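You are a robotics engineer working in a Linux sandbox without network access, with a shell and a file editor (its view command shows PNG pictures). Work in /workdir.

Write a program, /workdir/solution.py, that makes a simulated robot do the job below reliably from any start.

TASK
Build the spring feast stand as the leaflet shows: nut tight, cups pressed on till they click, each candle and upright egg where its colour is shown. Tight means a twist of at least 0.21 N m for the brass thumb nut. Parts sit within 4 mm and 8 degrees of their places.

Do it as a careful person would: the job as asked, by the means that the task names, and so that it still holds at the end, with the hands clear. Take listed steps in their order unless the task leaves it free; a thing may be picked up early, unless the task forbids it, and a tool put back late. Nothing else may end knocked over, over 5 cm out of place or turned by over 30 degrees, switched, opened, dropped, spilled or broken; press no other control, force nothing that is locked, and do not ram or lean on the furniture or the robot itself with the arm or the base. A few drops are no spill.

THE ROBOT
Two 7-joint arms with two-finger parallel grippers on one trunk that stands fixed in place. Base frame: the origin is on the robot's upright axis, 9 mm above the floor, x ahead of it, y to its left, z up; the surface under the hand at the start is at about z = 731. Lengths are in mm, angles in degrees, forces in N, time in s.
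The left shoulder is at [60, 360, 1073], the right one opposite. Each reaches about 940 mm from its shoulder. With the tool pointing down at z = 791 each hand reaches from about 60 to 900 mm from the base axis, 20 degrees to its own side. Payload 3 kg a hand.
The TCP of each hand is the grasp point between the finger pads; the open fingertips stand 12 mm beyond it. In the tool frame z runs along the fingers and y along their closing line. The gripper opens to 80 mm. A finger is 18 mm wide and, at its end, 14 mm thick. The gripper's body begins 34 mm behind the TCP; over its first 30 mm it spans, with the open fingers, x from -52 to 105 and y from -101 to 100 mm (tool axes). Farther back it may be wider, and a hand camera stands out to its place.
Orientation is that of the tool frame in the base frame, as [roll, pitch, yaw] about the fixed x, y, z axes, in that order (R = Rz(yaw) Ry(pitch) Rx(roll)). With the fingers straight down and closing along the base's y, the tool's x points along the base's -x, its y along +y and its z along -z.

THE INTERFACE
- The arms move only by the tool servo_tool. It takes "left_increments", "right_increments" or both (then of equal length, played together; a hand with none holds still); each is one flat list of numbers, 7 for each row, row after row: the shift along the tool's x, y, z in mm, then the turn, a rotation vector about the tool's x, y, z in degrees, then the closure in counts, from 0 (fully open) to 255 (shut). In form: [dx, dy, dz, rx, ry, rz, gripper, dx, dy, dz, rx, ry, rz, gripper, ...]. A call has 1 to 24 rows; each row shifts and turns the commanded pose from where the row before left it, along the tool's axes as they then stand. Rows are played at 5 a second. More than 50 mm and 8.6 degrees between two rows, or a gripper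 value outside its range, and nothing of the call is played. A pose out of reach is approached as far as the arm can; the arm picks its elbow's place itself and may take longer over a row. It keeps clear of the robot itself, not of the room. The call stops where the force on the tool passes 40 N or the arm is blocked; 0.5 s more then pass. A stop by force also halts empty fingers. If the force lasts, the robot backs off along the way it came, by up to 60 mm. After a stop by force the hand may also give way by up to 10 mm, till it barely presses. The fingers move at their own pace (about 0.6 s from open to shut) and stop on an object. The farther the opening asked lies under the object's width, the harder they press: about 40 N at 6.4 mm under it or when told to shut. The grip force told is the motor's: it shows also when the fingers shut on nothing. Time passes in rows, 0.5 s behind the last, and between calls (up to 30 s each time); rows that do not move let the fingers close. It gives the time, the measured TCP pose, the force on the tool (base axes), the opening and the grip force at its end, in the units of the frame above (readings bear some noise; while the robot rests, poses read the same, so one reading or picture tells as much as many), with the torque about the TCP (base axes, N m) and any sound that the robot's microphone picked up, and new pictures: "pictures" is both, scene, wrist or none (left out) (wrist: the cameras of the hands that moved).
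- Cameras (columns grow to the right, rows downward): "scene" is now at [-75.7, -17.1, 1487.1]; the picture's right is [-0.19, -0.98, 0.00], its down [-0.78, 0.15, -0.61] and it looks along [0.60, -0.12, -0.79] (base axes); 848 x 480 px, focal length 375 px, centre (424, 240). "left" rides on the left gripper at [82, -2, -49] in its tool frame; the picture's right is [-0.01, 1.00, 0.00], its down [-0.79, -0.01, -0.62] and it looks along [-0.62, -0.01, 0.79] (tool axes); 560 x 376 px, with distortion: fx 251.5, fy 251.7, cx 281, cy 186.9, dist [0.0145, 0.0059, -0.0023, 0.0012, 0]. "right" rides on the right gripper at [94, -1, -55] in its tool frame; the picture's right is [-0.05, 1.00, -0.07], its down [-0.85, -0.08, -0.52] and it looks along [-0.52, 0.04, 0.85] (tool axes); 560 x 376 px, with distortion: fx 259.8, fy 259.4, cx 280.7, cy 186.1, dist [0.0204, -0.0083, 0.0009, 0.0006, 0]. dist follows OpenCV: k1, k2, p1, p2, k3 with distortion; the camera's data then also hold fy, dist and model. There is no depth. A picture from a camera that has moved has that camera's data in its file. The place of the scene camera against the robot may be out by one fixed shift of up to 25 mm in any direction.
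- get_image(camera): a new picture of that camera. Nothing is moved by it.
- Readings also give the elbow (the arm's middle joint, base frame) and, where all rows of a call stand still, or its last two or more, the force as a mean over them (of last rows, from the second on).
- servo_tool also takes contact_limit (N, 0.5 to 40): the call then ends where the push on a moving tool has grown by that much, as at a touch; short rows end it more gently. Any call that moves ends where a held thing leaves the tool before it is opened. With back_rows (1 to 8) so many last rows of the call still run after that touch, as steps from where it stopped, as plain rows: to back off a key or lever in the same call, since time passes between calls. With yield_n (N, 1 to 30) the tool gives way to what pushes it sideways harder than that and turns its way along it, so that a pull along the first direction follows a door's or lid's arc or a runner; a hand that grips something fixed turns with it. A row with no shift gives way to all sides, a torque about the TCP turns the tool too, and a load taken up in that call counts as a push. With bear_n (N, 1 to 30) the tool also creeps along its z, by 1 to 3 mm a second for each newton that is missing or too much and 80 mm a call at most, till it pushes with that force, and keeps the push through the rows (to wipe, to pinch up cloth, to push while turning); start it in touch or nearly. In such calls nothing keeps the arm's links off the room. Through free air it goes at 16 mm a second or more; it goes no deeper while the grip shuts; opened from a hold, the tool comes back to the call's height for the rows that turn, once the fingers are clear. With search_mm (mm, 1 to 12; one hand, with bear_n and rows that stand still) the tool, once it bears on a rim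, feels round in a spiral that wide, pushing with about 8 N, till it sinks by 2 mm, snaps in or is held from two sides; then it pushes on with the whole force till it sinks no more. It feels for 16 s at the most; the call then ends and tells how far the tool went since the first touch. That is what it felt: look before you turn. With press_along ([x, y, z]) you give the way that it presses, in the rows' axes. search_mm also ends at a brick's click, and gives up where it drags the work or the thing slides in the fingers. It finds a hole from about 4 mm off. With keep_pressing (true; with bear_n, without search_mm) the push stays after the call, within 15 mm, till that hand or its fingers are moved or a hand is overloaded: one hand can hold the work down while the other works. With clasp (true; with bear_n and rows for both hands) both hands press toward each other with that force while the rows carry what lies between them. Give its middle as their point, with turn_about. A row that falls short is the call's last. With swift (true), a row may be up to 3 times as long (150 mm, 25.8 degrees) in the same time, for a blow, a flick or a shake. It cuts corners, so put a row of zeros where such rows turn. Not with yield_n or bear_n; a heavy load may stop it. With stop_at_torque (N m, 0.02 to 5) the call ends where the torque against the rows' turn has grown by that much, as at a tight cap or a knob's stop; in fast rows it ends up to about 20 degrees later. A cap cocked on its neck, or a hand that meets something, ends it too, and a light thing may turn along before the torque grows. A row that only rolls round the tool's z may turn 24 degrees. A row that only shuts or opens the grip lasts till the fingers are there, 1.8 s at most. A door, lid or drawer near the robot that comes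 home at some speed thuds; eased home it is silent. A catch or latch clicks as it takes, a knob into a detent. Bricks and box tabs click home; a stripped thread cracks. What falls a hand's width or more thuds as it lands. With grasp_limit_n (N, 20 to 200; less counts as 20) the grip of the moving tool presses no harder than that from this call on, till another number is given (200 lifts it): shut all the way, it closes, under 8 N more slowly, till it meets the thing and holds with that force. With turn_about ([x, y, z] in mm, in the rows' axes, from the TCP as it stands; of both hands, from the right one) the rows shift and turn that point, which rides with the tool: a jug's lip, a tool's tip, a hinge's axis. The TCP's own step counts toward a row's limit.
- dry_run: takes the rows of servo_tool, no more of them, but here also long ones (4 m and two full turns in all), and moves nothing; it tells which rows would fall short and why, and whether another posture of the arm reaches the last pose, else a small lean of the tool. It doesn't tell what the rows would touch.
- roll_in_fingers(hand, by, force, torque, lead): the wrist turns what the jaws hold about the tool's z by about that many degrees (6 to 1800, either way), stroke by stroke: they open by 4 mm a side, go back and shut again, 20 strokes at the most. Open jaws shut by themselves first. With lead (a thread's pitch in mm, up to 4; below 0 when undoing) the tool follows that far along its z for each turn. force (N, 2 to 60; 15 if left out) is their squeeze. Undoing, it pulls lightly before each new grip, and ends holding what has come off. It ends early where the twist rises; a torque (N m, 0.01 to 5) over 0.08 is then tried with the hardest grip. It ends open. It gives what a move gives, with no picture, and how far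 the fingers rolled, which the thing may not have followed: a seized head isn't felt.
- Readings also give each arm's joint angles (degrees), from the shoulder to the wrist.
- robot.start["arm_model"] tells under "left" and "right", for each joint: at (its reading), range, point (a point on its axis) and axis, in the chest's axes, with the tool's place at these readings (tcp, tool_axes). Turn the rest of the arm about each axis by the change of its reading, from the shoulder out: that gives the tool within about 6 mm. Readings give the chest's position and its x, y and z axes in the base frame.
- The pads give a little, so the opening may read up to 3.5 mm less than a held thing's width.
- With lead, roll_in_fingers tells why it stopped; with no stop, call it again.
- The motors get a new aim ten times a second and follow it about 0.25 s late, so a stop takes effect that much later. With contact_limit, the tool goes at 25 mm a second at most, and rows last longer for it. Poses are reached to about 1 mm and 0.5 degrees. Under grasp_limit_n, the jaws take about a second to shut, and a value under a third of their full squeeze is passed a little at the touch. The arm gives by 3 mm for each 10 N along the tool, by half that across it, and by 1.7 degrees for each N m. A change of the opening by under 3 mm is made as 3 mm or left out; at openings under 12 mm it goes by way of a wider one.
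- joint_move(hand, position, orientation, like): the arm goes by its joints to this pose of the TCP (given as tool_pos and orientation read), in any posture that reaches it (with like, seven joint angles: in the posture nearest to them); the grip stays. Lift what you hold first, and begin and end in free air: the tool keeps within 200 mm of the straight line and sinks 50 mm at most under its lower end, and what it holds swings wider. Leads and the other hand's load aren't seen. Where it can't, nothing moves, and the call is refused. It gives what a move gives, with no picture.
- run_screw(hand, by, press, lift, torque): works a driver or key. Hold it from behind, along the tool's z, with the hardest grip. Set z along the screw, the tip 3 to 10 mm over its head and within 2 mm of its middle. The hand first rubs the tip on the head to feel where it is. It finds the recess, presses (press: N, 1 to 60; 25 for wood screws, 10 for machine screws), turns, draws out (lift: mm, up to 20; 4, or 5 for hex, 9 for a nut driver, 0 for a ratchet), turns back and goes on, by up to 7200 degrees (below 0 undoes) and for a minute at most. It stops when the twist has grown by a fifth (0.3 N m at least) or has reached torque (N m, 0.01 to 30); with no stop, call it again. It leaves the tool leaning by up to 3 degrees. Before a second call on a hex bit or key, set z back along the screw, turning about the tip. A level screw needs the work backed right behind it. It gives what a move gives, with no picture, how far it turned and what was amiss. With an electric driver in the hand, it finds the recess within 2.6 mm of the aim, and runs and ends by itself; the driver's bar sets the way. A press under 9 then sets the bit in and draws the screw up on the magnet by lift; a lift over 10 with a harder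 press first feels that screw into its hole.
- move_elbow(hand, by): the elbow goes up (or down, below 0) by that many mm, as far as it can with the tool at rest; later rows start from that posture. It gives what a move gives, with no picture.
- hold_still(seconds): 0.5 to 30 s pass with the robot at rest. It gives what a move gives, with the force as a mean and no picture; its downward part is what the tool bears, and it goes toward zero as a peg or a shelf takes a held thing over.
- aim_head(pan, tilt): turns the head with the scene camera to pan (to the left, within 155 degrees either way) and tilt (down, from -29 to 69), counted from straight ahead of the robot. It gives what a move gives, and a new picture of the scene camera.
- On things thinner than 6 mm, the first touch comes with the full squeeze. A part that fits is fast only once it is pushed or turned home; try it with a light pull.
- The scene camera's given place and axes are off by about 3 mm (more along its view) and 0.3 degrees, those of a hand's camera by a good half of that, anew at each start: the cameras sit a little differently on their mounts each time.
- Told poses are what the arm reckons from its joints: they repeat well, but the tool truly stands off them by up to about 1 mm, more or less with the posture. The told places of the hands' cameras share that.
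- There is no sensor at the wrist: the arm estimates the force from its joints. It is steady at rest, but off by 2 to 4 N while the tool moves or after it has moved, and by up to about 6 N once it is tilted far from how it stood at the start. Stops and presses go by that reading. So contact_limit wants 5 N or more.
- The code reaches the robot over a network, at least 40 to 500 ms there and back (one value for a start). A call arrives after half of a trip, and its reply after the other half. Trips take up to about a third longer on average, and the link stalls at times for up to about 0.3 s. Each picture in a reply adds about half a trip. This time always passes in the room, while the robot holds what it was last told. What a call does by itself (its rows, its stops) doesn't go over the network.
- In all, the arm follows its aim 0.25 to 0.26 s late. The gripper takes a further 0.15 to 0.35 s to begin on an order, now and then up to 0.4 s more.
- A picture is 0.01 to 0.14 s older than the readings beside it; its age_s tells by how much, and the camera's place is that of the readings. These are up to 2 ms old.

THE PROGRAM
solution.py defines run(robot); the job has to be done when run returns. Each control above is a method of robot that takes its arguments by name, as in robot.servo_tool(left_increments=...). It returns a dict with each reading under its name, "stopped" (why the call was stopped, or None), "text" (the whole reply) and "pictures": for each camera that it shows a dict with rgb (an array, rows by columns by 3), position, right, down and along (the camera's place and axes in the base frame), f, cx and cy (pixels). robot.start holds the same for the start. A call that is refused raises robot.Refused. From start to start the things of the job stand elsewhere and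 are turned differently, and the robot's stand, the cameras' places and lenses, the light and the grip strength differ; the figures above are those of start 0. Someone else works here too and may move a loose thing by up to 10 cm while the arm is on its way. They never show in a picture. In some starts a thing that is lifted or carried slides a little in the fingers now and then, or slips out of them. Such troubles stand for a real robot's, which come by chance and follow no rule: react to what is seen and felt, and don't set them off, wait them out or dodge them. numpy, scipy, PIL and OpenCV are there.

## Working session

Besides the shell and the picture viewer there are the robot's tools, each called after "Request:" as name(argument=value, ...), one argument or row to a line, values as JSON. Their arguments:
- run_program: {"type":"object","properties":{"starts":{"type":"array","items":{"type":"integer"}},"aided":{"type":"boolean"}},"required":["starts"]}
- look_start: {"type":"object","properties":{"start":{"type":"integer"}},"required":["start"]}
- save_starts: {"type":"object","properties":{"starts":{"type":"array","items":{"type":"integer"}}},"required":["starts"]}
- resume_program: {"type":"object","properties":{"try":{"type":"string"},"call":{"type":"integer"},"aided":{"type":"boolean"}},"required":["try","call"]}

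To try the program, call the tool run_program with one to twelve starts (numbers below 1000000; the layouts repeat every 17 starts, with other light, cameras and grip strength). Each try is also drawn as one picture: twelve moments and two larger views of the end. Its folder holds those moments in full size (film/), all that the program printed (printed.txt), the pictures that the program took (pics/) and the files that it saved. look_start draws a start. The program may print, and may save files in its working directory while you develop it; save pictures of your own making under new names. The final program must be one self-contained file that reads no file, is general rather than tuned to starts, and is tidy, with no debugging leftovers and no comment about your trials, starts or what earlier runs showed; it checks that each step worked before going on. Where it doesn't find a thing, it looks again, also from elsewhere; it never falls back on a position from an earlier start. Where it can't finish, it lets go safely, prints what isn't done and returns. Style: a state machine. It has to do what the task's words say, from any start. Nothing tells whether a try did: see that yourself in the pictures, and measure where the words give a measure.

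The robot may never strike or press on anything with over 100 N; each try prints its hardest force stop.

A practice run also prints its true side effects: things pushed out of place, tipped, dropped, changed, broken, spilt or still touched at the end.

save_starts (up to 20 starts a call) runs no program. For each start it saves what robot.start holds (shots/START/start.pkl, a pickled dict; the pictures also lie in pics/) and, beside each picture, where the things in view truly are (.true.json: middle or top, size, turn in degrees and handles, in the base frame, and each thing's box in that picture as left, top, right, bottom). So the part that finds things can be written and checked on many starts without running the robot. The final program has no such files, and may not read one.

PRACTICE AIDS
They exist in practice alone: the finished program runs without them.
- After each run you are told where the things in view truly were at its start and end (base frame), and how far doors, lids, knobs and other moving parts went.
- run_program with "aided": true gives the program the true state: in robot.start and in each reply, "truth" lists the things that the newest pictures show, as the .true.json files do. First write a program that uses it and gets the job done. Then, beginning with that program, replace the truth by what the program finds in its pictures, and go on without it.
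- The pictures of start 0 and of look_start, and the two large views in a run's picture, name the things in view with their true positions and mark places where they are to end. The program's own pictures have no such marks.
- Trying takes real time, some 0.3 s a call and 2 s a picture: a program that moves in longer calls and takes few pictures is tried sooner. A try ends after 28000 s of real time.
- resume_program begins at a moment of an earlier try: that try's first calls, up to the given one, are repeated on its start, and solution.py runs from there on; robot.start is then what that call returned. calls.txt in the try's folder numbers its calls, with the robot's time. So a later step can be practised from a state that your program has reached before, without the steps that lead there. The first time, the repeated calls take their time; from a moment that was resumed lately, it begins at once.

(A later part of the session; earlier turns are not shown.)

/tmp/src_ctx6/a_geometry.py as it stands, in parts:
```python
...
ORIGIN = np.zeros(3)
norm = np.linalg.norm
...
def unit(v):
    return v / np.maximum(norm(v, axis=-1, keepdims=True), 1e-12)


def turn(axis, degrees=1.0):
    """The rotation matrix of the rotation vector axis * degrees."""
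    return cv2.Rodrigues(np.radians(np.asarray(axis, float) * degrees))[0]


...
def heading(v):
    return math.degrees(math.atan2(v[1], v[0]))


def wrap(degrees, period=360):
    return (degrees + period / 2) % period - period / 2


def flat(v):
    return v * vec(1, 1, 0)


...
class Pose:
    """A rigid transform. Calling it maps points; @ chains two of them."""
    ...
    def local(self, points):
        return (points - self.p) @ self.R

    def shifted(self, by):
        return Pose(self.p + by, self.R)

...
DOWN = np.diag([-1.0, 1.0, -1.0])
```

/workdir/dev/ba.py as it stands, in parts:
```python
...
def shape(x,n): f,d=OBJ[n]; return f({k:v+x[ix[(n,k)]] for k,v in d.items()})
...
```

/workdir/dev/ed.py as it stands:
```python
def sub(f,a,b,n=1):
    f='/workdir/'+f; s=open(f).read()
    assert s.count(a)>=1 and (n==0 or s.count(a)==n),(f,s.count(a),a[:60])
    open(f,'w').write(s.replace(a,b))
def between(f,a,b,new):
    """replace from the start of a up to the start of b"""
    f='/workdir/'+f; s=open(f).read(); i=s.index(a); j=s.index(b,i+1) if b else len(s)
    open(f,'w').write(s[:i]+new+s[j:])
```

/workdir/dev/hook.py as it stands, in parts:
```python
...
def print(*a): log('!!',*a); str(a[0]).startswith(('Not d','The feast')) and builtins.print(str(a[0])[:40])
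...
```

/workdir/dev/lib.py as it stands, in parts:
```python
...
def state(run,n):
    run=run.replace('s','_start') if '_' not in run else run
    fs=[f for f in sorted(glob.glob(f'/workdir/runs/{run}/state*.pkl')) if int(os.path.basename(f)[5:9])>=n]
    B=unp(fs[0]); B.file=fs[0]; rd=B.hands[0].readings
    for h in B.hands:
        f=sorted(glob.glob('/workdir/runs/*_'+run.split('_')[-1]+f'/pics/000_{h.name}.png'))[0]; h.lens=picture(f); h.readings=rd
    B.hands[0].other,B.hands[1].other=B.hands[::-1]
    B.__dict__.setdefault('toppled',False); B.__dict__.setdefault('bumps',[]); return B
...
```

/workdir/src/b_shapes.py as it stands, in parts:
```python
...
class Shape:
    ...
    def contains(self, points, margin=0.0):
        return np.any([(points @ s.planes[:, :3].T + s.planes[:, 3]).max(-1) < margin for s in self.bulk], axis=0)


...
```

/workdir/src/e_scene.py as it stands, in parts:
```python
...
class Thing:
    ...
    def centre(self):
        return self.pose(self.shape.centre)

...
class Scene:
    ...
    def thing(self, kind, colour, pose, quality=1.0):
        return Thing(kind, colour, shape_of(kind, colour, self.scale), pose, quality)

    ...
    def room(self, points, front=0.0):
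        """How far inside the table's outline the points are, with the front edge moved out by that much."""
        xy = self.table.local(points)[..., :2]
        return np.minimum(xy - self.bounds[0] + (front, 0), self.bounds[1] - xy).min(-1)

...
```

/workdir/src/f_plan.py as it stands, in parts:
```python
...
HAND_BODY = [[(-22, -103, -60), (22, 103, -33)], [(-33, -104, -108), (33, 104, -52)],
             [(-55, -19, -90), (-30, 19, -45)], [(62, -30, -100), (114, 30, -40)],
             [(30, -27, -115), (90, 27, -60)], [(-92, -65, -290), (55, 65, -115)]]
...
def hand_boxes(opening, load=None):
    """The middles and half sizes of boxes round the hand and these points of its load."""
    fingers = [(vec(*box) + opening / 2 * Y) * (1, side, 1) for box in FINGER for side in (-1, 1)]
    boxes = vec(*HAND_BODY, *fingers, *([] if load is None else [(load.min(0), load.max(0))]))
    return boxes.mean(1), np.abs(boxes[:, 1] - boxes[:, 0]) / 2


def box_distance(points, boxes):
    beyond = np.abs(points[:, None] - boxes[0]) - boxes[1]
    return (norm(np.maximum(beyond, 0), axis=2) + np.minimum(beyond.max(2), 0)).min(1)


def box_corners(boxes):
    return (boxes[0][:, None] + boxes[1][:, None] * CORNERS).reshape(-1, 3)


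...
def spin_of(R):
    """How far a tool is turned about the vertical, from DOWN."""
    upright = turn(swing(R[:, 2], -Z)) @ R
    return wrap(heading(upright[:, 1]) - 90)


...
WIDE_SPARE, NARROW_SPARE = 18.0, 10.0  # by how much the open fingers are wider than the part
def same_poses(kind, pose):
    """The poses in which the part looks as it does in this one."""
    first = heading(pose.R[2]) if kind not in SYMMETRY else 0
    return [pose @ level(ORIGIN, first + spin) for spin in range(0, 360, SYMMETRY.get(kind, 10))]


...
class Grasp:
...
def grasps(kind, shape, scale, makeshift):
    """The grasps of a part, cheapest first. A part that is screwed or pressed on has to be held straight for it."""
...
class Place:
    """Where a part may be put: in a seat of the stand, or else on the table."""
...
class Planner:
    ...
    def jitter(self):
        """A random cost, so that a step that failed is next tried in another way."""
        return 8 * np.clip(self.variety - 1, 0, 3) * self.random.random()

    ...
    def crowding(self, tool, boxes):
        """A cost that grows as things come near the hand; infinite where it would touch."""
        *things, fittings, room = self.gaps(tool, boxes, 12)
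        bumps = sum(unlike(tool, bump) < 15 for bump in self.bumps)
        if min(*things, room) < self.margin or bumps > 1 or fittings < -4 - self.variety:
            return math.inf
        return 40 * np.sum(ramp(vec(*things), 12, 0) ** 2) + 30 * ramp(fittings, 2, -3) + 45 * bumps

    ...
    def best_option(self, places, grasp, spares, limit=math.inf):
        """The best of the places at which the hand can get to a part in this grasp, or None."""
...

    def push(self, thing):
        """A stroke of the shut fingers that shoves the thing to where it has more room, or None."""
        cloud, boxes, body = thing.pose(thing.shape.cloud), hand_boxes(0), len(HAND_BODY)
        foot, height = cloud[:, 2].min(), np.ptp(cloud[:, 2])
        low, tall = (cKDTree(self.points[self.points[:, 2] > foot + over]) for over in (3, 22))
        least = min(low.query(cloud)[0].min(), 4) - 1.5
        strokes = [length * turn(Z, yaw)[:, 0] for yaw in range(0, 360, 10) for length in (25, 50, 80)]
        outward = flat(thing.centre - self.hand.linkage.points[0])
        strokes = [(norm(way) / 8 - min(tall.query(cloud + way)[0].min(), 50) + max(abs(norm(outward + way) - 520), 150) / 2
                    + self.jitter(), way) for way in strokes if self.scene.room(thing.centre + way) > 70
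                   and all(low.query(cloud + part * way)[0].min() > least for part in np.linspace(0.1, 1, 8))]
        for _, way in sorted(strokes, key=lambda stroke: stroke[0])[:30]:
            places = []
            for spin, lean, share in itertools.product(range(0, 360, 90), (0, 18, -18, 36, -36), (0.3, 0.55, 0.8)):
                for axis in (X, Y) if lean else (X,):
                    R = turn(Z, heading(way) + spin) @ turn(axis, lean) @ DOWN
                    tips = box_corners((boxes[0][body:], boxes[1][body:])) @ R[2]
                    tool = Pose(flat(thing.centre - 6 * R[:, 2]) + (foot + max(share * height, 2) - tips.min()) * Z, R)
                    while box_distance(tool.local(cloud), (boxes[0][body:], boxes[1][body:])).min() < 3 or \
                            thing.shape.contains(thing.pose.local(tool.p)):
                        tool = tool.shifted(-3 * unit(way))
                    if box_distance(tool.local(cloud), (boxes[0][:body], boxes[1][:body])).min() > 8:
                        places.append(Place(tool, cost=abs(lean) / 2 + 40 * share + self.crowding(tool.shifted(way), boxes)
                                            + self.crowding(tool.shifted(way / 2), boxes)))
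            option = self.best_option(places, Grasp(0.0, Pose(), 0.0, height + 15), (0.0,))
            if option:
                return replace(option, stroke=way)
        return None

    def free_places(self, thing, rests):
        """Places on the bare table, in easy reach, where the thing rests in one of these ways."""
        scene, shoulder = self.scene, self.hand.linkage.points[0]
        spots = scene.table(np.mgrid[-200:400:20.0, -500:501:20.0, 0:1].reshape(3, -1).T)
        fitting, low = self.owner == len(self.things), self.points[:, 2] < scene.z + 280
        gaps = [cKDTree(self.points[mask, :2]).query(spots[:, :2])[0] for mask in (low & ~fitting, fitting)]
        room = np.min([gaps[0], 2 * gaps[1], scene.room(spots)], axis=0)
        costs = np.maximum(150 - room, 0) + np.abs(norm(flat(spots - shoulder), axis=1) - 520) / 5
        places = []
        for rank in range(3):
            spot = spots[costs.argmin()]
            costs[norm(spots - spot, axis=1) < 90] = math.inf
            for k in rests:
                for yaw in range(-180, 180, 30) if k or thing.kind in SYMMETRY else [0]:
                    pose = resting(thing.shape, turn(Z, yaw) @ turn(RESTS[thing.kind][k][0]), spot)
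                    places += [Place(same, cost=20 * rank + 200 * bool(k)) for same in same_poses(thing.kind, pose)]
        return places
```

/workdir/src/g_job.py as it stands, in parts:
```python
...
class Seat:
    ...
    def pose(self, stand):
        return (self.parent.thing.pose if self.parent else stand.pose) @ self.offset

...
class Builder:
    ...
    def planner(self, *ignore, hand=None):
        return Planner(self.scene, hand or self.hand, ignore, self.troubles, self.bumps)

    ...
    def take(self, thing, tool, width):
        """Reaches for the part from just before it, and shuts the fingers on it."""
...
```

View /workdir/v/a.png

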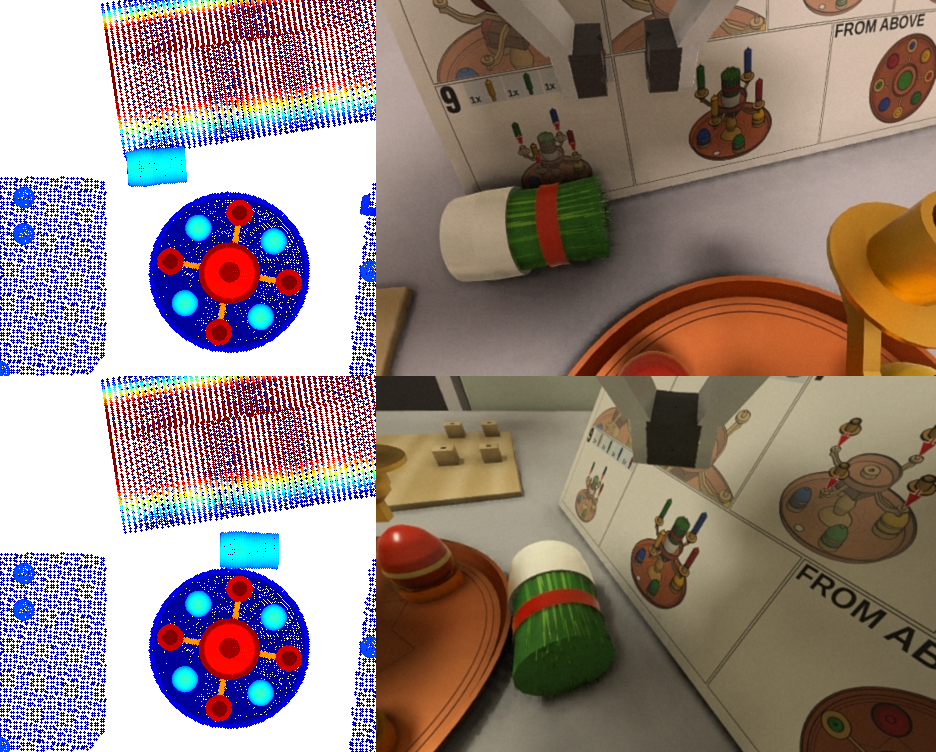

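```bash
cd /workdir && sed -n '/def plan(self/,/def pass_it/p' src/g_job.py; cat > /tmp/t.py <<'EOF'
exec(open('dev/lib.py').read())
B=state('030s52',576); S=B.scene; thing=B.thing; self=B.planner(thing,B.hands[1],hand=B.hands[0]); print(B.file,B.troubles)
cloud=thing.pose(thing.shape.cloud); foot=cloud[:,2].min()
low, tall = (cKDTree(self.points[self.points[:, 2] > foot + over]) for over in (3, 22))
least = min(low.query(cloud)[0].min(), 4) - 1.5; print(least,tall.query(cloud)[0].min())
for yaw in range(80,300,10):
    o=[]
    for L in (25,50,80):
        way=L*turn(Z,yaw)[:,0]
        o.append('%4.0f/%4.1f'%(tall.query(cloud+way)[0].min(),min(low.query(cloud + part * way)[0].min() for part in np.linspace(0.1, 1, 8))))
    print(yaw,*o)
print([(str(t),t.centre.round().tolist(),round(t.quality,2),round(t.pose.tilt)) for t in S.loose])
EOF
python3 /tmp/t.py
```

```text
    def plan(self):
        """Finds a way to get the part to its seat: with one hand, through both, or else by making room first."""
        self.toppled = self.thing.pose.tilt > 60
        scene, thing, places = self.scene, self.thing, self.places()
        self.use(self.hand)
        hands = [hand for hand in (self.hand, self.hand.other)
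                 if hand is self.hand or hand.side * (thing.centre - scene.stand.pose.p)[1] > -200]

        def seat_it(hand):
            makeshift = thing.kind == "egg" and self.toppled
            return self.planner(thing, hand.other, hand=hand).transfer(thing, places, makeshift)

        def pass_it(hand):
/workdir/runs/030_start52/state0576_plan.pkl 0
1.3906989215600989 6.787047513414665
80    0/ 0.3    1/ 0.3    2/ 0.5
90    4/ 0.9    4/ 0.5    1/ 0.4
100    8/ 2.9   12/ 1.1   15/ 0.8
110   12/ 3.3   21/ 0.9   29/ 0.2
120   17/ 3.7   28/ 0.8   42/ 0.5
130   20/ 4.0   35/ 1.0   54/ 0.3
140   24/ 4.3   42/ 2.8   54/ 0.6
150   27/ 4.6   34/ 6.1   42/ 0.7
160   29/ 4.8   25/ 4.8   29/ 0.4
170   31/ 5.0   17/ 0.9   16/ 0.3
180   31/ 4.9   10/ 0.5    3/ 0.3
190   29/ 4.9    5/ 0.5    0/ 0.2
200   30/ 4.8    5/ 0.3    0/ 0.2
210   30/ 4.8    8/ 0.2    0/ 0.1
220   28/ 4.7   13/ 0.5    0/ 0.1
230   25/ 4.5   18/ 0.3    0/ 0.2
240   22/ 4.2   25/ 0.4    7/ 0.2
250   18/ 3.9   29/ 3.9   19/ 0.3
260   14/ 3.5   21/ 4.4   30/ 4.5
270   10/ 3.1   13/ 3.6   16/ 4.0
280    6/ 2.4    4/ 2.0    3/ 1.5
290    1/ 0.9    0/ 0.3    1/ 0.2
[('yellow candle', [536.0, -441.0, 782.0], 0.86, 0), ('red candle', [546.0, -380.0, 782.0], 0.82, 0), ('green candle', [541.0, -280.0, 783.0], 0.91, 0), ('blue candle', [538.0, -241.0, 783.0], 0.86, 0), ('arm', [565.0, -221.0, 749.0], 0.65, 93), ('pot', [632.0, 127.0, 761.0], 0.73, 91)]
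```

```bash
cd /workdir && cat > /tmp/e1.py <<'EOF'
exec(open('/workdir/dev/ed.py').read())
between('src/f_plan.py','    def push(self, thing):','    def free_places','''    def shoves(self, thing):
        """The free ways along which the thing could be shoved, first those after which it is the easiest to take."""
        cloud, outward = thing.pose(thing.shape.cloud), flat(thing.centre - self.hand.linkage.points[0])
        low, tall = (cKDTree(self.points[self.points[:, 2] > cloud[:, 2].min() + over]) for over in (3, 22))
        least = min(low.query(cloud)[0].min(), 4) - 1.5
        takes = [(pose @ grasp.tool, hand_boxes(grasp.width + NARROW_SPARE)) for pose in same_poses(thing.kind, thing.pose)
                 for grasp in grasps(thing.kind, thing.shape, self.scene.scale, True)]
        takes = [(tool, boxes) for tool, boxes in takes if tool.R[2, 2] < -0.75 and abs(tool.R[2, 1]) < 0.4]
        takes = [takes[k] for k in self.random.permutation(len(takes))[:60]]

        def cost(way):
            return (norm(way) / 8 - min(tall.query(cloud + way)[0].min(), 50) + max(abs(norm(outward + way) - 520), 150) / 2
                    + min([120, *(self.crowding(tool.shifted(way), boxes) for tool, boxes in takes)]) + self.jitter())

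        ways = [length * turn(Z, yaw)[:, 0] for yaw in range(0, 360, 10) for length in (25, 38, 55, 80)]
        return sorted((way for way in ways if self.scene.room(thing.centre + way) > 70
                       and all(low.query(cloud + part * way)[0].min() > least for part in np.linspace(0.1, 1, 8))), key=cost)

    def push(self, thing):
        """A stroke of the shut fingers that shoves the thing to where it has more room, or None."""
        cloud, boxes = thing.pose(thing.shape.cloud), hand_boxes(0)
        body, fingers = zip(*(np.split(half, [len(HAND_BODY)]) for half in boxes))
        foot, height = cloud[:, 2].min(), np.ptp(cloud[:, 2])
        leans = [ORIGIN] + [side * by * axis for by in (9, 18, 34) for side in (1, -1) for axis in (X, Y)]
        for way in self.shoves(thing)[:30]:
            places = []
            for spin, lean, share in itertools.product(range(0, 360, 30), leans, (0.3, 0.55, 0.8)):
                R = turn(Z, heading(way) + spin) @ turn(lean) @ DOWN
                tool = Pose(flat(thing.centre - 6 * R[:, 2]) + (foot + max(share * height, 2) - (box_corners(fingers) @ R[2]).min()) * Z, R)
                while thing.shape.contains(thing.pose.local(tool.p)) or box_distance(tool.local(cloud), fingers).min() < 3:
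                    tool = tool.shifted(-3 * unit(way))
                if box_distance(tool.local(cloud), body).min() > 8:
                    places.append(Place(tool, cost=(norm(lean) + abs(wrap(spin, 90))) / 2 + 40 * share
                                        + sum(self.crowding(tool.shifted(part * way), boxes) for part in (0.5, 1))))
            option = self.best_option(places, Grasp(0.0, Pose(), 0.0, height + 15), (0.0,))
            if option:
                return replace(option, stroke=way)
        return None

''')
EOF
python3 /tmp/e1.py; cat > /tmp/t.py <<'EOF'
exec(open('dev/lib.py').read())
B=state('030s52',576); S=B.scene; thing=B.thing; self=B.planner(thing,B.hands[1],hand=B.hands[0]); t0=time.time()
print([(round(heading(w)),round(norm(w))) for w in self.shoves(thing)],time.time()-t0)
o=self.push(thing); print(o.stroke,o.tool.p,spin_of(o.tool.R),o.tool.tilt,o.cost,time.time()-t0)
EOF
python3 /tmp/t.py
```

```text
[(150, 38), (140, 38), (150, 55), (130, 38), (160, 38), (160, 55), (120, 38), (160, 25), (150, 25), (110, 38), (170, 38), (170, 25), (140, 25), (130, 25), (180, 38), (120, 25), (-140, 25), (180, 25), (-130, 25), (-150, 25), (-160, 25), (-170, 25), (-120, 38), (-110, 55), (-100, 80), (-110, 38), (-120, 25), (-140, 38), (-100, 55), (-110, 25), (-100, 38), (-100, 25), (110, 25), (-90, 38), (-90, 25), (-90, 55), (-90, 80), (100, 25), (-80, 25), (-80, 38), (-80, 55), (-80, 80)] 27.0194091796875
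[-24.43  29.11   0.  ] [667.61  83.11 790.19] 9.999999995559222 171.00000000000003 80.8356346384257 157.48022556304932
```

```bash
cd /workdir && wc -l src/*.py && cat src/f_plan.py
```

```text
   109 src/a_geometry.py
   244 src/b_shapes.py
   299 src/c_vision.py
   194 src/d_robot.py
   383 src/e_scene.py
   436 src/f_plan.py
   699 src/g_job.py
  2364 total
# ---------------------------------------------------------------- planning

# Boxes in the tool's frame, each by two opposite corners: palm, body, both cameras, bracket and wrist.
HAND_BODY = [[(-22, -103, -60), (22, 103, -33)], [(-33, -104, -108), (33, 104, -52)],
             [(-55, -19, -90), (-30, 19, -45)], [(62, -30, -100), (114, 30, -40)],
             [(30, -27, -115), (90, 27, -60)], [(-92, -65, -290), (55, 65, -115)]]
FINGER = [[(-9, 0, -7), (9, 14.5, 12)], [(-10.5, 5, -17), (10.5, 21, -7)], [(-10.5, 8, -34), (10.5, 27, -17)]]
CORNERS = vec(*itertools.product((-1, 1), repeat=3))
CARRY_HEIGHT = 112.0  # over the table: clear of any loose part, wherever it stands
WALL_GAP = 20.0  # walls may stand this close beyond the table's sides and back
LINK_RADIUS = 65.0


def hand_boxes(opening, load=None):
    """The middles and half sizes of boxes round the hand and these points of its load."""
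    fingers = [(vec(*box) + opening / 2 * Y) * (1, side, 1) for box in FINGER for side in (-1, 1)]
    boxes = vec(*HAND_BODY, *fingers, *([] if load is None else [(load.min(0), load.max(0))]))
    return boxes.mean(1), np.abs(boxes[:, 1] - boxes[:, 0]) / 2


def box_distance(points, boxes):
    beyond = np.abs(points[:, None] - boxes[0]) - boxes[1]
    return (norm(np.maximum(beyond, 0), axis=2) + np.minimum(beyond.max(2), 0)).min(1)


def box_corners(boxes):
    return (boxes[0][:, None] + boxes[1][:, None] * CORNERS).reshape(-1, 3)


@lru_cache(maxsize=None)
def hand_shape(opening):
    return Shape([Solid(box, "finger") for box in box_corners(hand_boxes(opening)).reshape(-1, 8, 3)], spacing=9.0)


@lru_cache(maxsize=None)
def hand_edges(opening):
    """Points along the edges of the hand's boxes, box by box."""
    lines = [np.roll((along, *across), k) for along in np.linspace(-1, 1, 15) for across in CORNERS[:4, 1:] for k in range(3)]
    middles, halves = hand_boxes(opening)
    return middles[:, None] + halves[:, None] * vec(*lines)


def hands_gap(relative, openings):
    """How near two hands come, where the second has this pose in the first one's frame. Between fingers it counts fourfold."""
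    gap, body = math.inf, len(HAND_BODY)
    for pose, (own, other) in ((relative, openings), (relative.inverse, openings[::-1])):
        points, (middles, halves) = pose(hand_edges(round(other))), hand_boxes(own)
        gap = min(gap, box_distance(points.reshape(-1, 3), (middles[:body], halves[:body])).min(),
                  4 * box_distance(points[body:].reshape(-1, 3), (middles[body:], halves[body:])).min())
    return gap


def unlike(a, b):
    """How much two poses differ, with 2 mm counted as a degree."""
    return norm(turn_vector(a.R.T @ b.R)) + norm(a.p - b.p) / 2


def spin_of(R):
    """How far a tool is turned about the vertical, from DOWN."""
    upright = turn(swing(R[:, 2], -Z)) @ R
    return wrap(heading(upright[:, 1]) - 90)


def glide(a, b, long_way, bow):
    """Rows from a to b that turn about the vertical, on a line bowed forward by that much."""
    spins = spin_of(a.R), spin_of(b.R)
    by = wrap(spins[1] - spins[0])
    by -= long_way * math.copysign(360, by)
    lean = turn_vector((turn(Z, by) @ a.R).T @ b.R)
    n = math.ceil(max((norm(b.p - a.p) + np.pi * bow) / ROW_SHIFT, (abs(by) + norm(lean)) / ROW_TURN, 1))
    return [Pose(a.p + (b.p - a.p) * t + bow * math.sin(np.pi * t) * X, turn(Z, by * t) @ a.R @ turn(lean, t))
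            for t in np.arange(1, n + 1) / n]


@dataclass
class Pinch:
    """A place to take a part by. The frame's y is the closing line, and its z points to the hand."""
    frame: Pose
    width: float
    backs: tuple  # how far the TCP may stay behind the frame's origin
    cost: float = 0.0
    makeshift: bool = False  # only good for moving the part to a better spot


PINCHES = {
    "egg": [Pinch(Pose(EGG_WAIST * Z), 2 * EGG_RADIUS, (4,)),
            Pinch(Pose(EGG_HEIGHT / 2 * Z, turn(X, 90)), EGG_HEIGHT, (4,), 20, True)],
    "hub": [Pinch(Pose(13 * Z), 2 * HUB_HALF, (4, 7)),
            *(Pinch(Pose(vec(0, -17, 10), turn(X, 90) @ turn(Z, flip)), HUB_HEIGHT, (4,), 10, True) for flip in (0, 180)),
            Pinch(Pose(7 * Z, turn(X, 180)), 2 * HUB_HALF, (4,), 10, True)],
    "arm": [*(Pinch(level(vec(6, 0, 5.5), flip), ARM_THICKNESS, (8.3, 10.5)) for flip in (180, 0)),
            *(Pinch(level(vec(ARM_REACH, 0, 10.7), spin), 17.4, (7.5,), 30, True) for spin in range(0, 360, 45)),
            *(Pinch(Pose(at, turn(X, side) @ turn(Z, flip)), width, backs, 5, True) for side in (90, -90) for flip in (0, 180)
              for at, width, backs in ((vec(ARM_REACH + 2, 0, 7.4), 21.8, (6, 8.5)), (vec(45, 0, -8), 9, (8, 10))))],
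    "dish": [Pinch(Pose(vec(0, side * 43.6, 22.5), turn(X, -side * 12.5)), 4, (7,)) for side in (1, -1)],
    "nut": [Pinch(Pose(8.5 * Z), 2 * NUT_RADIUS, (6, 9)), Pinch(Pose(8.5 * Z, turn(X, 180)), 2 * NUT_RADIUS, (8.5,), 0, True)],
    "cup": [Pinch(Pose(21 * Z), 2 * CUP_RADIUS, (4, 7)), Pinch(Pose(10.7 * Z, turn(X, 180)), 37.1, (4, 7), 5, True)],
    "pot": [Pinch(Pose(62 * Z), 2 * POT_RADIUS, (4,)), Pinch(Pose(68 * Z), 2 * POT_RADIUS, (4,), 8),
            Pinch(Pose(27 * Z), 55.0, (7,), 10, True), Pinch(Pose(11 * Z), 54.5, (7,), 20, True)],
    "candle": [Pinch(Pose(64 * Z), 2 * CANDLE_RADIUS, (4, 7)), Pinch(Pose(35 * Z), 2 * CANDLE_RADIUS, (5, 8), 5, True)],
}
SYMMETRY = {"hub": 90, "arm": 360}  # the other parts are round
LEANS = (0, 12, 24, 35, 43, 50)
WIDE_SPARE, NARROW_SPARE = 18.0, 10.0  # by how much the open fingers are wider than the part


def same_poses(kind, pose):
    """The poses in which the part looks as it does in this one."""
    first = heading(pose.R[2]) if kind not in SYMMETRY else 0
    return [pose @ level(ORIGIN, first + spin) for spin in range(0, 360, SYMMETRY.get(kind, 10))]


@dataclass
class Grasp:
    cost: float
    tool: Pose  # in the part's frame
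    width: float
    hover: float = 40.0  # how far back the fingers are clear of the part


@lru_cache(maxsize=None)
def grasps(kind, shape, scale, makeshift):
    """The grasps of a part, cheapest first. A part that is screwed or pressed on has to be held straight for it."""
    slants = {by: by for by in (LEANS[:1] if kind in ("nut", "cup") else LEANS)}
    if makeshift:
        slants = {by: abs(wrap(by, 90)) for by in range(0, 50 if kind in SYMMETRY else 155, 15)}
    found = []
    for pinch in PINCHES[kind]:
        for (rank, back), lean in itertools.product(enumerate(pinch.backs), {side * by for by in slants for side in (1, -1)}):
            tool = Pose(scale * pinch.frame.p, pinch.frame.R @ turn(Y, lean) @ DOWN) @ Pose(-back * Z)
            held, slant, width = tool.local(shape.cloud), slants[abs(lean)], scale * pinch.width
            if (makeshift or not pinch.makeshift) and box_distance(held, hand_boxes(width + 3)).min() > 0.3:
                found.append(Grasp(pinch.cost + 0.7 * slant + 6 * bool(slant) + 8 * rank, tool, width, 28 - held[:, 2].min()))
    return sorted(found, key=lambda grasp: grasp.cost)


@dataclass
class Place:
    """Where a part may be put: in a seat of the stand, or else on the table."""
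    pose: Pose
    seat: object = None
    cost: float = 0.0


class Route(list):
    """Rows for the tool, with a cost for how awkward they are for the arm."""
    cost = 0.0


@dataclass
class Option:
    """A pose of the tool in which it takes a part, or lets go of it at a place."""
    cost: float
    tool: Pose
    width: float
    spare: float
    place: Place = None
    rows: Route = None  # lead the hand from where it is to hover before the pose
    stroke: np.ndarray = None  # the way that the tool goes on from there, if it pushes the part


class Planner:
    """Finds poses and paths for one hand that keep clear of the scene as it is now."""

    CELL = 40.0

    def __init__(self, scene, hand, ignore=(), variety=0, bumps=(), other_at=None):
        """bumps are poses on the way to which the tool met something; other_at is where the other hand is going to be."""
        self.scene, self.hand, self.things, self.bumps = scene, hand, scene.things(*ignore), bumps
        if hand.other not in ignore:
            other, tool = hand.other, other_at or hand.other.pose
            self.things += [(hand_shape(round(other.width)), tool), *([(other.load.shape, tool @ other.hold)] if other.load else [])]
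        self.variety, self.random = variety, np.random.default_rng(variety)
        self.margin = -1.5 if hand.load else 0.5  # a part in the hand has to go on as it was planned
        feet = [thing.pose(thing.shape.vertices)[:, 2].min() for thing in ignore if isinstance(thing, Thing)]
        self.floor = np.clip(min(feet, default=scene.z), scene.z - 4, scene.z)  # the table's height, by the part to be taken
        clouds = [pose(shape.cloud) for shape, pose in self.things] + [scene.fittings]
        self.points = np.vstack(clouds)
        self.owner = np.repeat(np.arange(len(clouds)), [len(cloud) for cloud in clouds])
        cells, index = np.unique(np.round(self.points / self.CELL), axis=0, return_inverse=True)
        self.cells, self.cell_of = cells * self.CELL, index.ravel()
        self.boxes = hand_boxes(hand.width, hand.hold(hand.load.shape.vertices) if hand.load else None)

    def jitter(self):
        """A random cost, so that a step that failed is next tried in another way."""
        return 8 * np.clip(self.variety - 1, 0, 3) * self.random.random()

    def gaps(self, tool, boxes, reach):
        """The distances from the boxes to each thing, to the fittings, and to the table or a wall."""
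        near = (box_distance(tool.local(self.cells), boxes) < reach + 0.87 * self.CELL)[self.cell_of]
        gaps = np.full(len(self.things) + 2, float(reach))
        np.minimum.at(gaps, self.owner[near], box_distance(tool.local(self.points[near]), boxes))
        corners = tool(box_corners(boxes))
        gaps[-1] = min(corners[:, 2].min() - self.floor, self.scene.room(corners, 1000).min() + WALL_GAP)
        return gaps

    def crowding(self, tool, boxes):
        """A cost that grows as things come near the hand; infinite where it would touch."""
        *things, fittings, room = self.gaps(tool, boxes, 12)
        bumps = sum(unlike(tool, bump) < 15 for bump in self.bumps)
        if min(*things, room) < self.margin or bumps > 1 or fittings < -4 - self.variety:
            return math.inf
        return 40 * np.sum(ramp(vec(*things), 12, 0) ** 2) + 30 * ramp(fittings, 2, -3) + 45 * bumps

    def strain(self, tool):
        """A cost for a wrist that is turned far, or lies very near to the shoulder or far from it."""
        way = tool(-210 * Z) - self.hand.linkage.points[0]
        return (abs(wrap(spin_of(tool.R) - 0.6 * heading(way))) / 20
                + 30 * ramp(norm(way), 330, 230) + 30 * ramp(norm(way), 720, 820))

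    def eased(self, tool):
        """The pose, leant so that the wrist keeps its distance from the shoulder."""
        way = tool(-210 * Z) - self.hand.linkage.points[0]
        return tool.turned(turn(unit(np.cross(Z, way)), 40 * ramp(norm(way), 325, 190)), tool.p)

    def elbow_room(self, joints):
        balls = self.hand.linkage.forearm(joints)
        return min(norm(balls[:, None] - self.cells, axis=2).min() - 10, balls[:, 2].min() - self.scene.z,
                   self.scene.room(balls, 1000).min() + WALL_GAP / 2)

    def follow(self, rows, onward=()):
        """The rows as a route; None where the arm can't go along them and onward, or would hit something."""
        postures = [self.hand.joints]
        least = min(LINK_RADIUS, self.elbow_room(postures[0]) - 3)
        for pose in [*rows, *onward][::-2][::-1]:
            postures.append(self.hand.linkage.solve(postures[-1], pose))
            if postures[-1] is None or self.elbow_room(postures[-1]) < least:
                return None
        route, angles = Route(rows), np.abs(postures)
        route.cost = (40 * ramp(angles[:, 2].max() - max(angles[0, 2], 35), 0, 60) + 15 * ramp(angles[1:, 3].max(), 157, 170)
                      + 30 * ramp(np.abs(np.diff(postures, axis=0)).max(), 28, 60)
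                      + 30 * ramp(min(joints[5] for joints in postures[1:]), 18, 0))
        return route

    def line(self, goal, then=()):
        """The straight route to the goal, or None."""
        rows = between(self.hand.aim, goal, 15, ROW_TURN)
        free = all(self.gaps(pose, self.boxes, 6).min() > 4 for pose in rows)
        return self.follow(rows, through([goal, *then], ROW_SHIFT, ROW_TURN)) if free else None

    def route(self, goal, then=(), boxes=None):
        """The route up, over everything and down to the goal, from where the arm can go on to the further poses; or None."""
        start, boxes, routes = self.hand.aim, boxes or self.boxes, []
        onward = through([goal, *then], ROW_SHIFT, ROW_TURN)
        corners = box_corners(boxes)
        for bow, long_way in ((0, False), (130, False), (0, True), (130, True)):
            if routes and (long_way or routes[-1].cost < 10):
                break
            across = [start, *glide(start, goal, long_way, bow)]
            lowest = max(self.scene.z + CARRY_HEIGHT - (corners @ pose.R[2]).min() for pose in across)
            for height in lowest + np.arange(0, 280, 25):
                raised = [self.eased(pose.shifted(max(height - pose.p[2], 0) * Z)) for pose in across]
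                if all(self.gaps(pose, boxes, 24).min() >= 24 for pose in raised):
                    break
            up, down = (between(a, b, 30, ROW_TURN) for a, b in ((start, raised[0]), (raised[-1], goal)))
            route = self.follow(up + through(raised, ROW_SHIFT, ROW_TURN) + down, onward)
            if route and all(self.gaps(pose, boxes, 3).min() > self.margin + 1.5 for pose in route[len(up):]):
                route.cost += bow / 30
                routes.append(route)
        return min(routes, key=lambda route: route.cost, default=None)

    def viewpoint(self, points, screens, earlier, R=None, distance=150):
        """Rows to a pose that shows the points past the screens, from another side than the earlier views."""
        hand, middle, options = self.hand, points.mean(0), []
        turns = [turn(Z, spin) @ turn(Y, lean) @ DOWN for spin in range(-120, 121, 30) for lean in (0, 25, -20)]
        for tool_R in turns if R is None else [R, *turns]:
            effort = norm(turn_vector(tool_R.T @ (hand.pose.R if R is None else R))) / (25 if R is None else 4)
            for offset in itertools.product((-45, 0, 45), (-55, 0, 55), (60, 85, 110, 140, 180, 230, 290)):
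                tool = Pose(middle - tool_R @ offset, tool_R)
                sight = middle - tool(hand.mount.p)
                apart = min((angle(sight, middle - view.pose.p) for view in earlier), default=90)
                glare = ramp(angle(sight, -Z), 25, 10)
                options.append((effort + self.strain(tool) + abs(norm(sight) - distance) / 6 + max(35 - apart, 0)
                                + 10 * glare + max(angle(sight, -Z) - 45, 0) / 3 + 2 * (offset[1] == 0)
                                + norm(tool.p - hand.pose.p) / 150 + self.jitter(), tool))
        best, corners = (math.inf, None), box_corners(self.boxes)
        for cost, tool in sorted(options, key=lambda option: option[0]):
            if cost >= best[0] - 3:
                break
            if tool(corners)[:, 2].min() > self.scene.z + CARRY_HEIGHT and self.gaps(tool, self.boxes, 16).min() >= 16:
                cost += 60 * (1 - hand.view(hand.lens, tool).sees(points, screens).mean())
                rows = cost < best[0] - 3 and self.route(tool)
                if rows and cost + rows.cost < best[0]:
                    best = cost + rows.cost, rows
        return best[1]

    def best_option(self, places, grasp, spares, limit=math.inf):
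        """The best of the places at which the hand can get to a part in this grasp, or None."""
        options = []
        for spare in spares:
            boxes = hand_boxes(grasp.width + spare)
            for place in places:
                tool = place.pose @ grasp.tool
                if tool.R[2, 2] < -0.3 and abs(tool.R[2, 1]) < 0.52:
                    cost = place.cost + self.strain(tool) + 30 * abs(tool.R[2, 1]) + spares[0] - spare + self.jitter()
                    if cost < limit:
                        options.append(Option(cost + self.crowding(tool, boxes), tool, grasp.width, spare, place))
        best, tried = None, []
        for option in sorted(options, key=lambda option: option.cost):
            tool = option.tool
            if option.cost + 3 * bool(best) >= limit or len(tried) > 6:
                break
            if all(unlike(tool, other) > 25 for other in tried):
                tried.append(tool)
                rows = self.route(tool @ Pose(-grasp.hover * Z), [tool, tool.shifted(50 * Z)], hand_boxes(grasp.width + option.spare))
                if rows and option.cost + rows.cost < limit:
                    limit = option.cost + rows.cost
                    best = replace(option, cost=limit, rows=rows)
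        return best

    def best_take(self, thing, sequel, makeshift):
        """The best way to take the thing, or None. sequel(grasp, limit) tells how it could go on from a grasp."""
        best, limit = None, math.inf
        sources = [Place(pose) for pose in same_poses(thing.kind, thing.pose)]
        for grasp in grasps(thing.kind, thing.shape, self.scene.scale, makeshift):
            if grasp.cost + 8 > limit:
                break
            take = self.best_option(sources, grasp, (WIDE_SPARE, NARROW_SPARE), limit - grasp.cost)
            then = take and sequel(grasp, 2 * (limit - grasp.cost - take.cost))
            if then:
                limit = grasp.cost + take.cost + then.cost / 2
                best = replace(take, cost=limit)
        return best

    def transfer(self, thing, places, makeshift=False):
        """The best way to take the thing so that it can go to one of the places, or None."""
        return self.best_take(thing, lambda grasp, limit: self.best_option(places, grasp, (NARROW_SPARE,), limit), makeshift)

    def seating_grasps(self, thing, places):
        """All the grasps in which this hand could bring the thing to one of the places, cheapest first."""
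        found = []
        for grasp in grasps(thing.kind, thing.shape, self.scene.scale, False):
            put = grasp.cost < 35 and self.best_option(places, grasp, (NARROW_SPARE,))
            for spin in range(0, 360, SYMMETRY.get(thing.kind, 30)) if put else ():
                found.append(replace(grasp, cost=grasp.cost + put.cost, tool=level(ORIGIN, spin) @ grasp.tool))
        return sorted(found, key=lambda grasp: grasp.cost)

    def second_grasp(self, first, candidates, limit=math.inf):
        """The best of the grasps for the other hand while this one holds the part in the first, or None."""
        best = None
        for grasp in candidates:
            if grasp.cost >= limit:
                break
            relative, openings = first.tool.inverse @ grasp.tool, (first.width + NARROW_SPARE, grasp.width + NARROW_SPARE)
            gap = hands_gap(relative, (first.width, grasp.width))
            cost = grasp.cost + 200 * ramp(gap, 30, 5) ** 2 + self.jitter()
            if gap > 5 and cost < limit and all(hands_gap(pose, openings) > 5 for back in (0, 20, 45)
                                                for pose in (relative @ Pose(-back * Z), relative.shifted(back * Z))):
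                best, limit = replace(grasp, cost=cost), cost
        return best

    def relay(self, thing, seating_grasps):
        """The best way to take the thing so that the other hand can take it over, or None."""
        return self.best_take(thing, lambda grasp, limit: self.second_grasp(grasp, seating_grasps, limit), makeshift=True)

    def meeting(self, taker, grasp):
        """Rows that hold the load out to where the taker's hand can get to it in this grasp, or None."""
        hand, scene, options = self.hand, self.scene, []
        relative = hand.hold @ grasp.tool
        apart = unit(relative.R[:, 2] - Z) * hand.side
        ahead = unit(np.cross(relative.R[:, 2] + Z + 0.01 * X, apart))
        even = vec(ahead, apart, np.cross(ahead, apart))  # both wrists to their own sides, equally high
        for *spot, yaw, tip, roll in itertools.product((340, 420, 500, 580), (-240, -120, 0, 120, 240), (170, 240, 310, 380),
                                                       (0, 25, -25), (0, 25, -25), (0, 20, -20)):
            tool = Pose(spot + scene.z * Z, turn(Z, yaw) @ turn(X, roll) @ turn(Y, tip) @ even)
            over_stand = ramp(norm(flat(tool.p - scene.stand.pose.p)), 220, 140)
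            options.append((self.strain(tool) + taker.strain(tool @ relative) + spot[2] / 12 + 20 * over_stand
                            + 20 * ramp(scene.room(tool.p), 160, 60) + (abs(yaw) + abs(tip) + abs(roll)) / 8 + self.jitter(), tool))
        for _, tool in sorted(options, key=lambda option: option[0])[:600]:
            goal = tool @ relative
            hover = goal @ Pose(-(grasp.hover + 30) * Z)
            if all(planner.gaps(pose, planner.boxes, 35).min() >= 35 for planner, pose in ((self, tool), (taker, goal), (taker, hover))):
                rows = self.route(tool, [tool @ Pose(-100 * Z)])
                leeway = [goal @ Pose(R=turn(Z, by)) for by in (10, -10)]
                if rows and taker.route(hover, leeway) and Planner(scene, hand.other, other_at=tool).route(hover, leeway):
                    return rows
        return None

    def shoves(self, thing):
        """The free ways along which the thing could be shoved, first those after which it is the easiest to take."""
        cloud, outward = thing.pose(thing.shape.cloud), flat(thing.centre - self.hand.linkage.points[0])
        low, tall = (cKDTree(self.points[self.points[:, 2] > cloud[:, 2].min() + over]) for over in (3, 22))
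        least = min(low.query(cloud)[0].min(), 4) - 1.5
        takes = [(pose @ grasp.tool, hand_boxes(grasp.width + NARROW_SPARE)) for pose in same_poses(thing.kind, thing.pose)
                 for grasp in grasps(thing.kind, thing.shape, self.scene.scale, True)]
        takes = [(tool, boxes) for tool, boxes in takes if tool.R[2, 2] < -0.75 and abs(tool.R[2, 1]) < 0.4]
        takes = [takes[k] for k in self.random.permutation(len(takes))[:60]]

        def cost(way):
            return (norm(way) / 8 - min(tall.query(cloud + way)[0].min(), 50) + max(abs(norm(outward + way) - 520), 150) / 2
                    + min([120, *(self.crowding(tool.shifted(way), boxes) for tool, boxes in takes)]) + self.jitter())

        ways = [length * turn(Z, yaw)[:, 0] for yaw in range(0, 360, 10) for length in (25, 38, 55, 80)]
        return sorted((way for way in ways if self.scene.room(thing.centre + way) > 70
                       and all(low.query(cloud + part * way)[0].min() > least for part in np.linspace(0.1, 1, 8))), key=cost)

    def push(self, thing):
        """A stroke of the shut fingers that shoves the thing to where it has more room, or None."""
        cloud, boxes = thing.pose(thing.shape.cloud), hand_boxes(0)
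        body, fingers = zip(*(np.split(half, [len(HAND_BODY)]) for half in boxes))
        foot, height = cloud[:, 2].min(), np.ptp(cloud[:, 2])
        leans = [ORIGIN] + [side * by * axis for by in (9, 18, 34) for side in (1, -1) for axis in (X, Y)]
        for way in self.shoves(thing)[:30]:
            places = []
            for spin, lean, share in itertools.product(range(0, 360, 30), leans, (0.3, 0.55, 0.8)):
                R = turn(Z, heading(way) + spin) @ turn(lean) @ DOWN
                tool = Pose(flat(thing.centre - 6 * R[:, 2]) + (foot + max(share * height, 2) - (box_corners(fingers) @ R[2]).min()) * Z, R)
                while thing.shape.contains(thing.pose.local(tool.p)) or box_distance(tool.local(cloud), fingers).min() < 3:
                    tool = tool.shifted(-3 * unit(way))
                if box_distance(tool.local(cloud), body).min() > 8:
                    places.append(Place(tool, cost=(norm(lean) + abs(wrap(spin, 90))) / 2 + 40 * share
                                        + sum(self.crowding(tool.shifted(part * way), boxes) for part in (0.5, 1))))
            option = self.best_option(places, Grasp(0.0, Pose(), 0.0, height + 15), (0.0,))
            if option:
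                return replace(option, stroke=way)
        return None

    def free_places(self, thing, rests):
        """Places on the bare table, in easy reach, where the thing rests in one of these ways."""
        scene, shoulder = self.scene, self.hand.linkage.points[0]
        spots = scene.table(np.mgrid[-200:400:20.0, -500:501:20.0, 0:1].reshape(3, -1).T)
        fitting, low = self.owner == len(self.things), self.points[:, 2] < scene.z + 280
        gaps = [cKDTree(self.points[mask, :2]).query(spots[:, :2])[0] for mask in (low & ~fitting, fitting)]
        room = np.min([gaps[0], 2 * gaps[1], scene.room(spots)], axis=0)
        costs = np.maximum(150 - room, 0) + np.abs(norm(flat(spots - shoulder), axis=1) - 520) / 5
        places = []
        for rank in range(3):
            spot = spots[costs.argmin()]
            costs[norm(spots - spot, axis=1) < 90] = math.inf
            for k in rests:
                for yaw in range(-180, 180, 30) if k or thing.kind in SYMMETRY else [0]:
                    pose = resting(thing.shape, turn(Z, yaw) @ turn(RESTS[thing.kind][k][0]), spot)
                    places += [Place(same, cost=20 * rank + 200 * bool(k)) for same in same_poses(thing.kind, pose)]
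        return places
```

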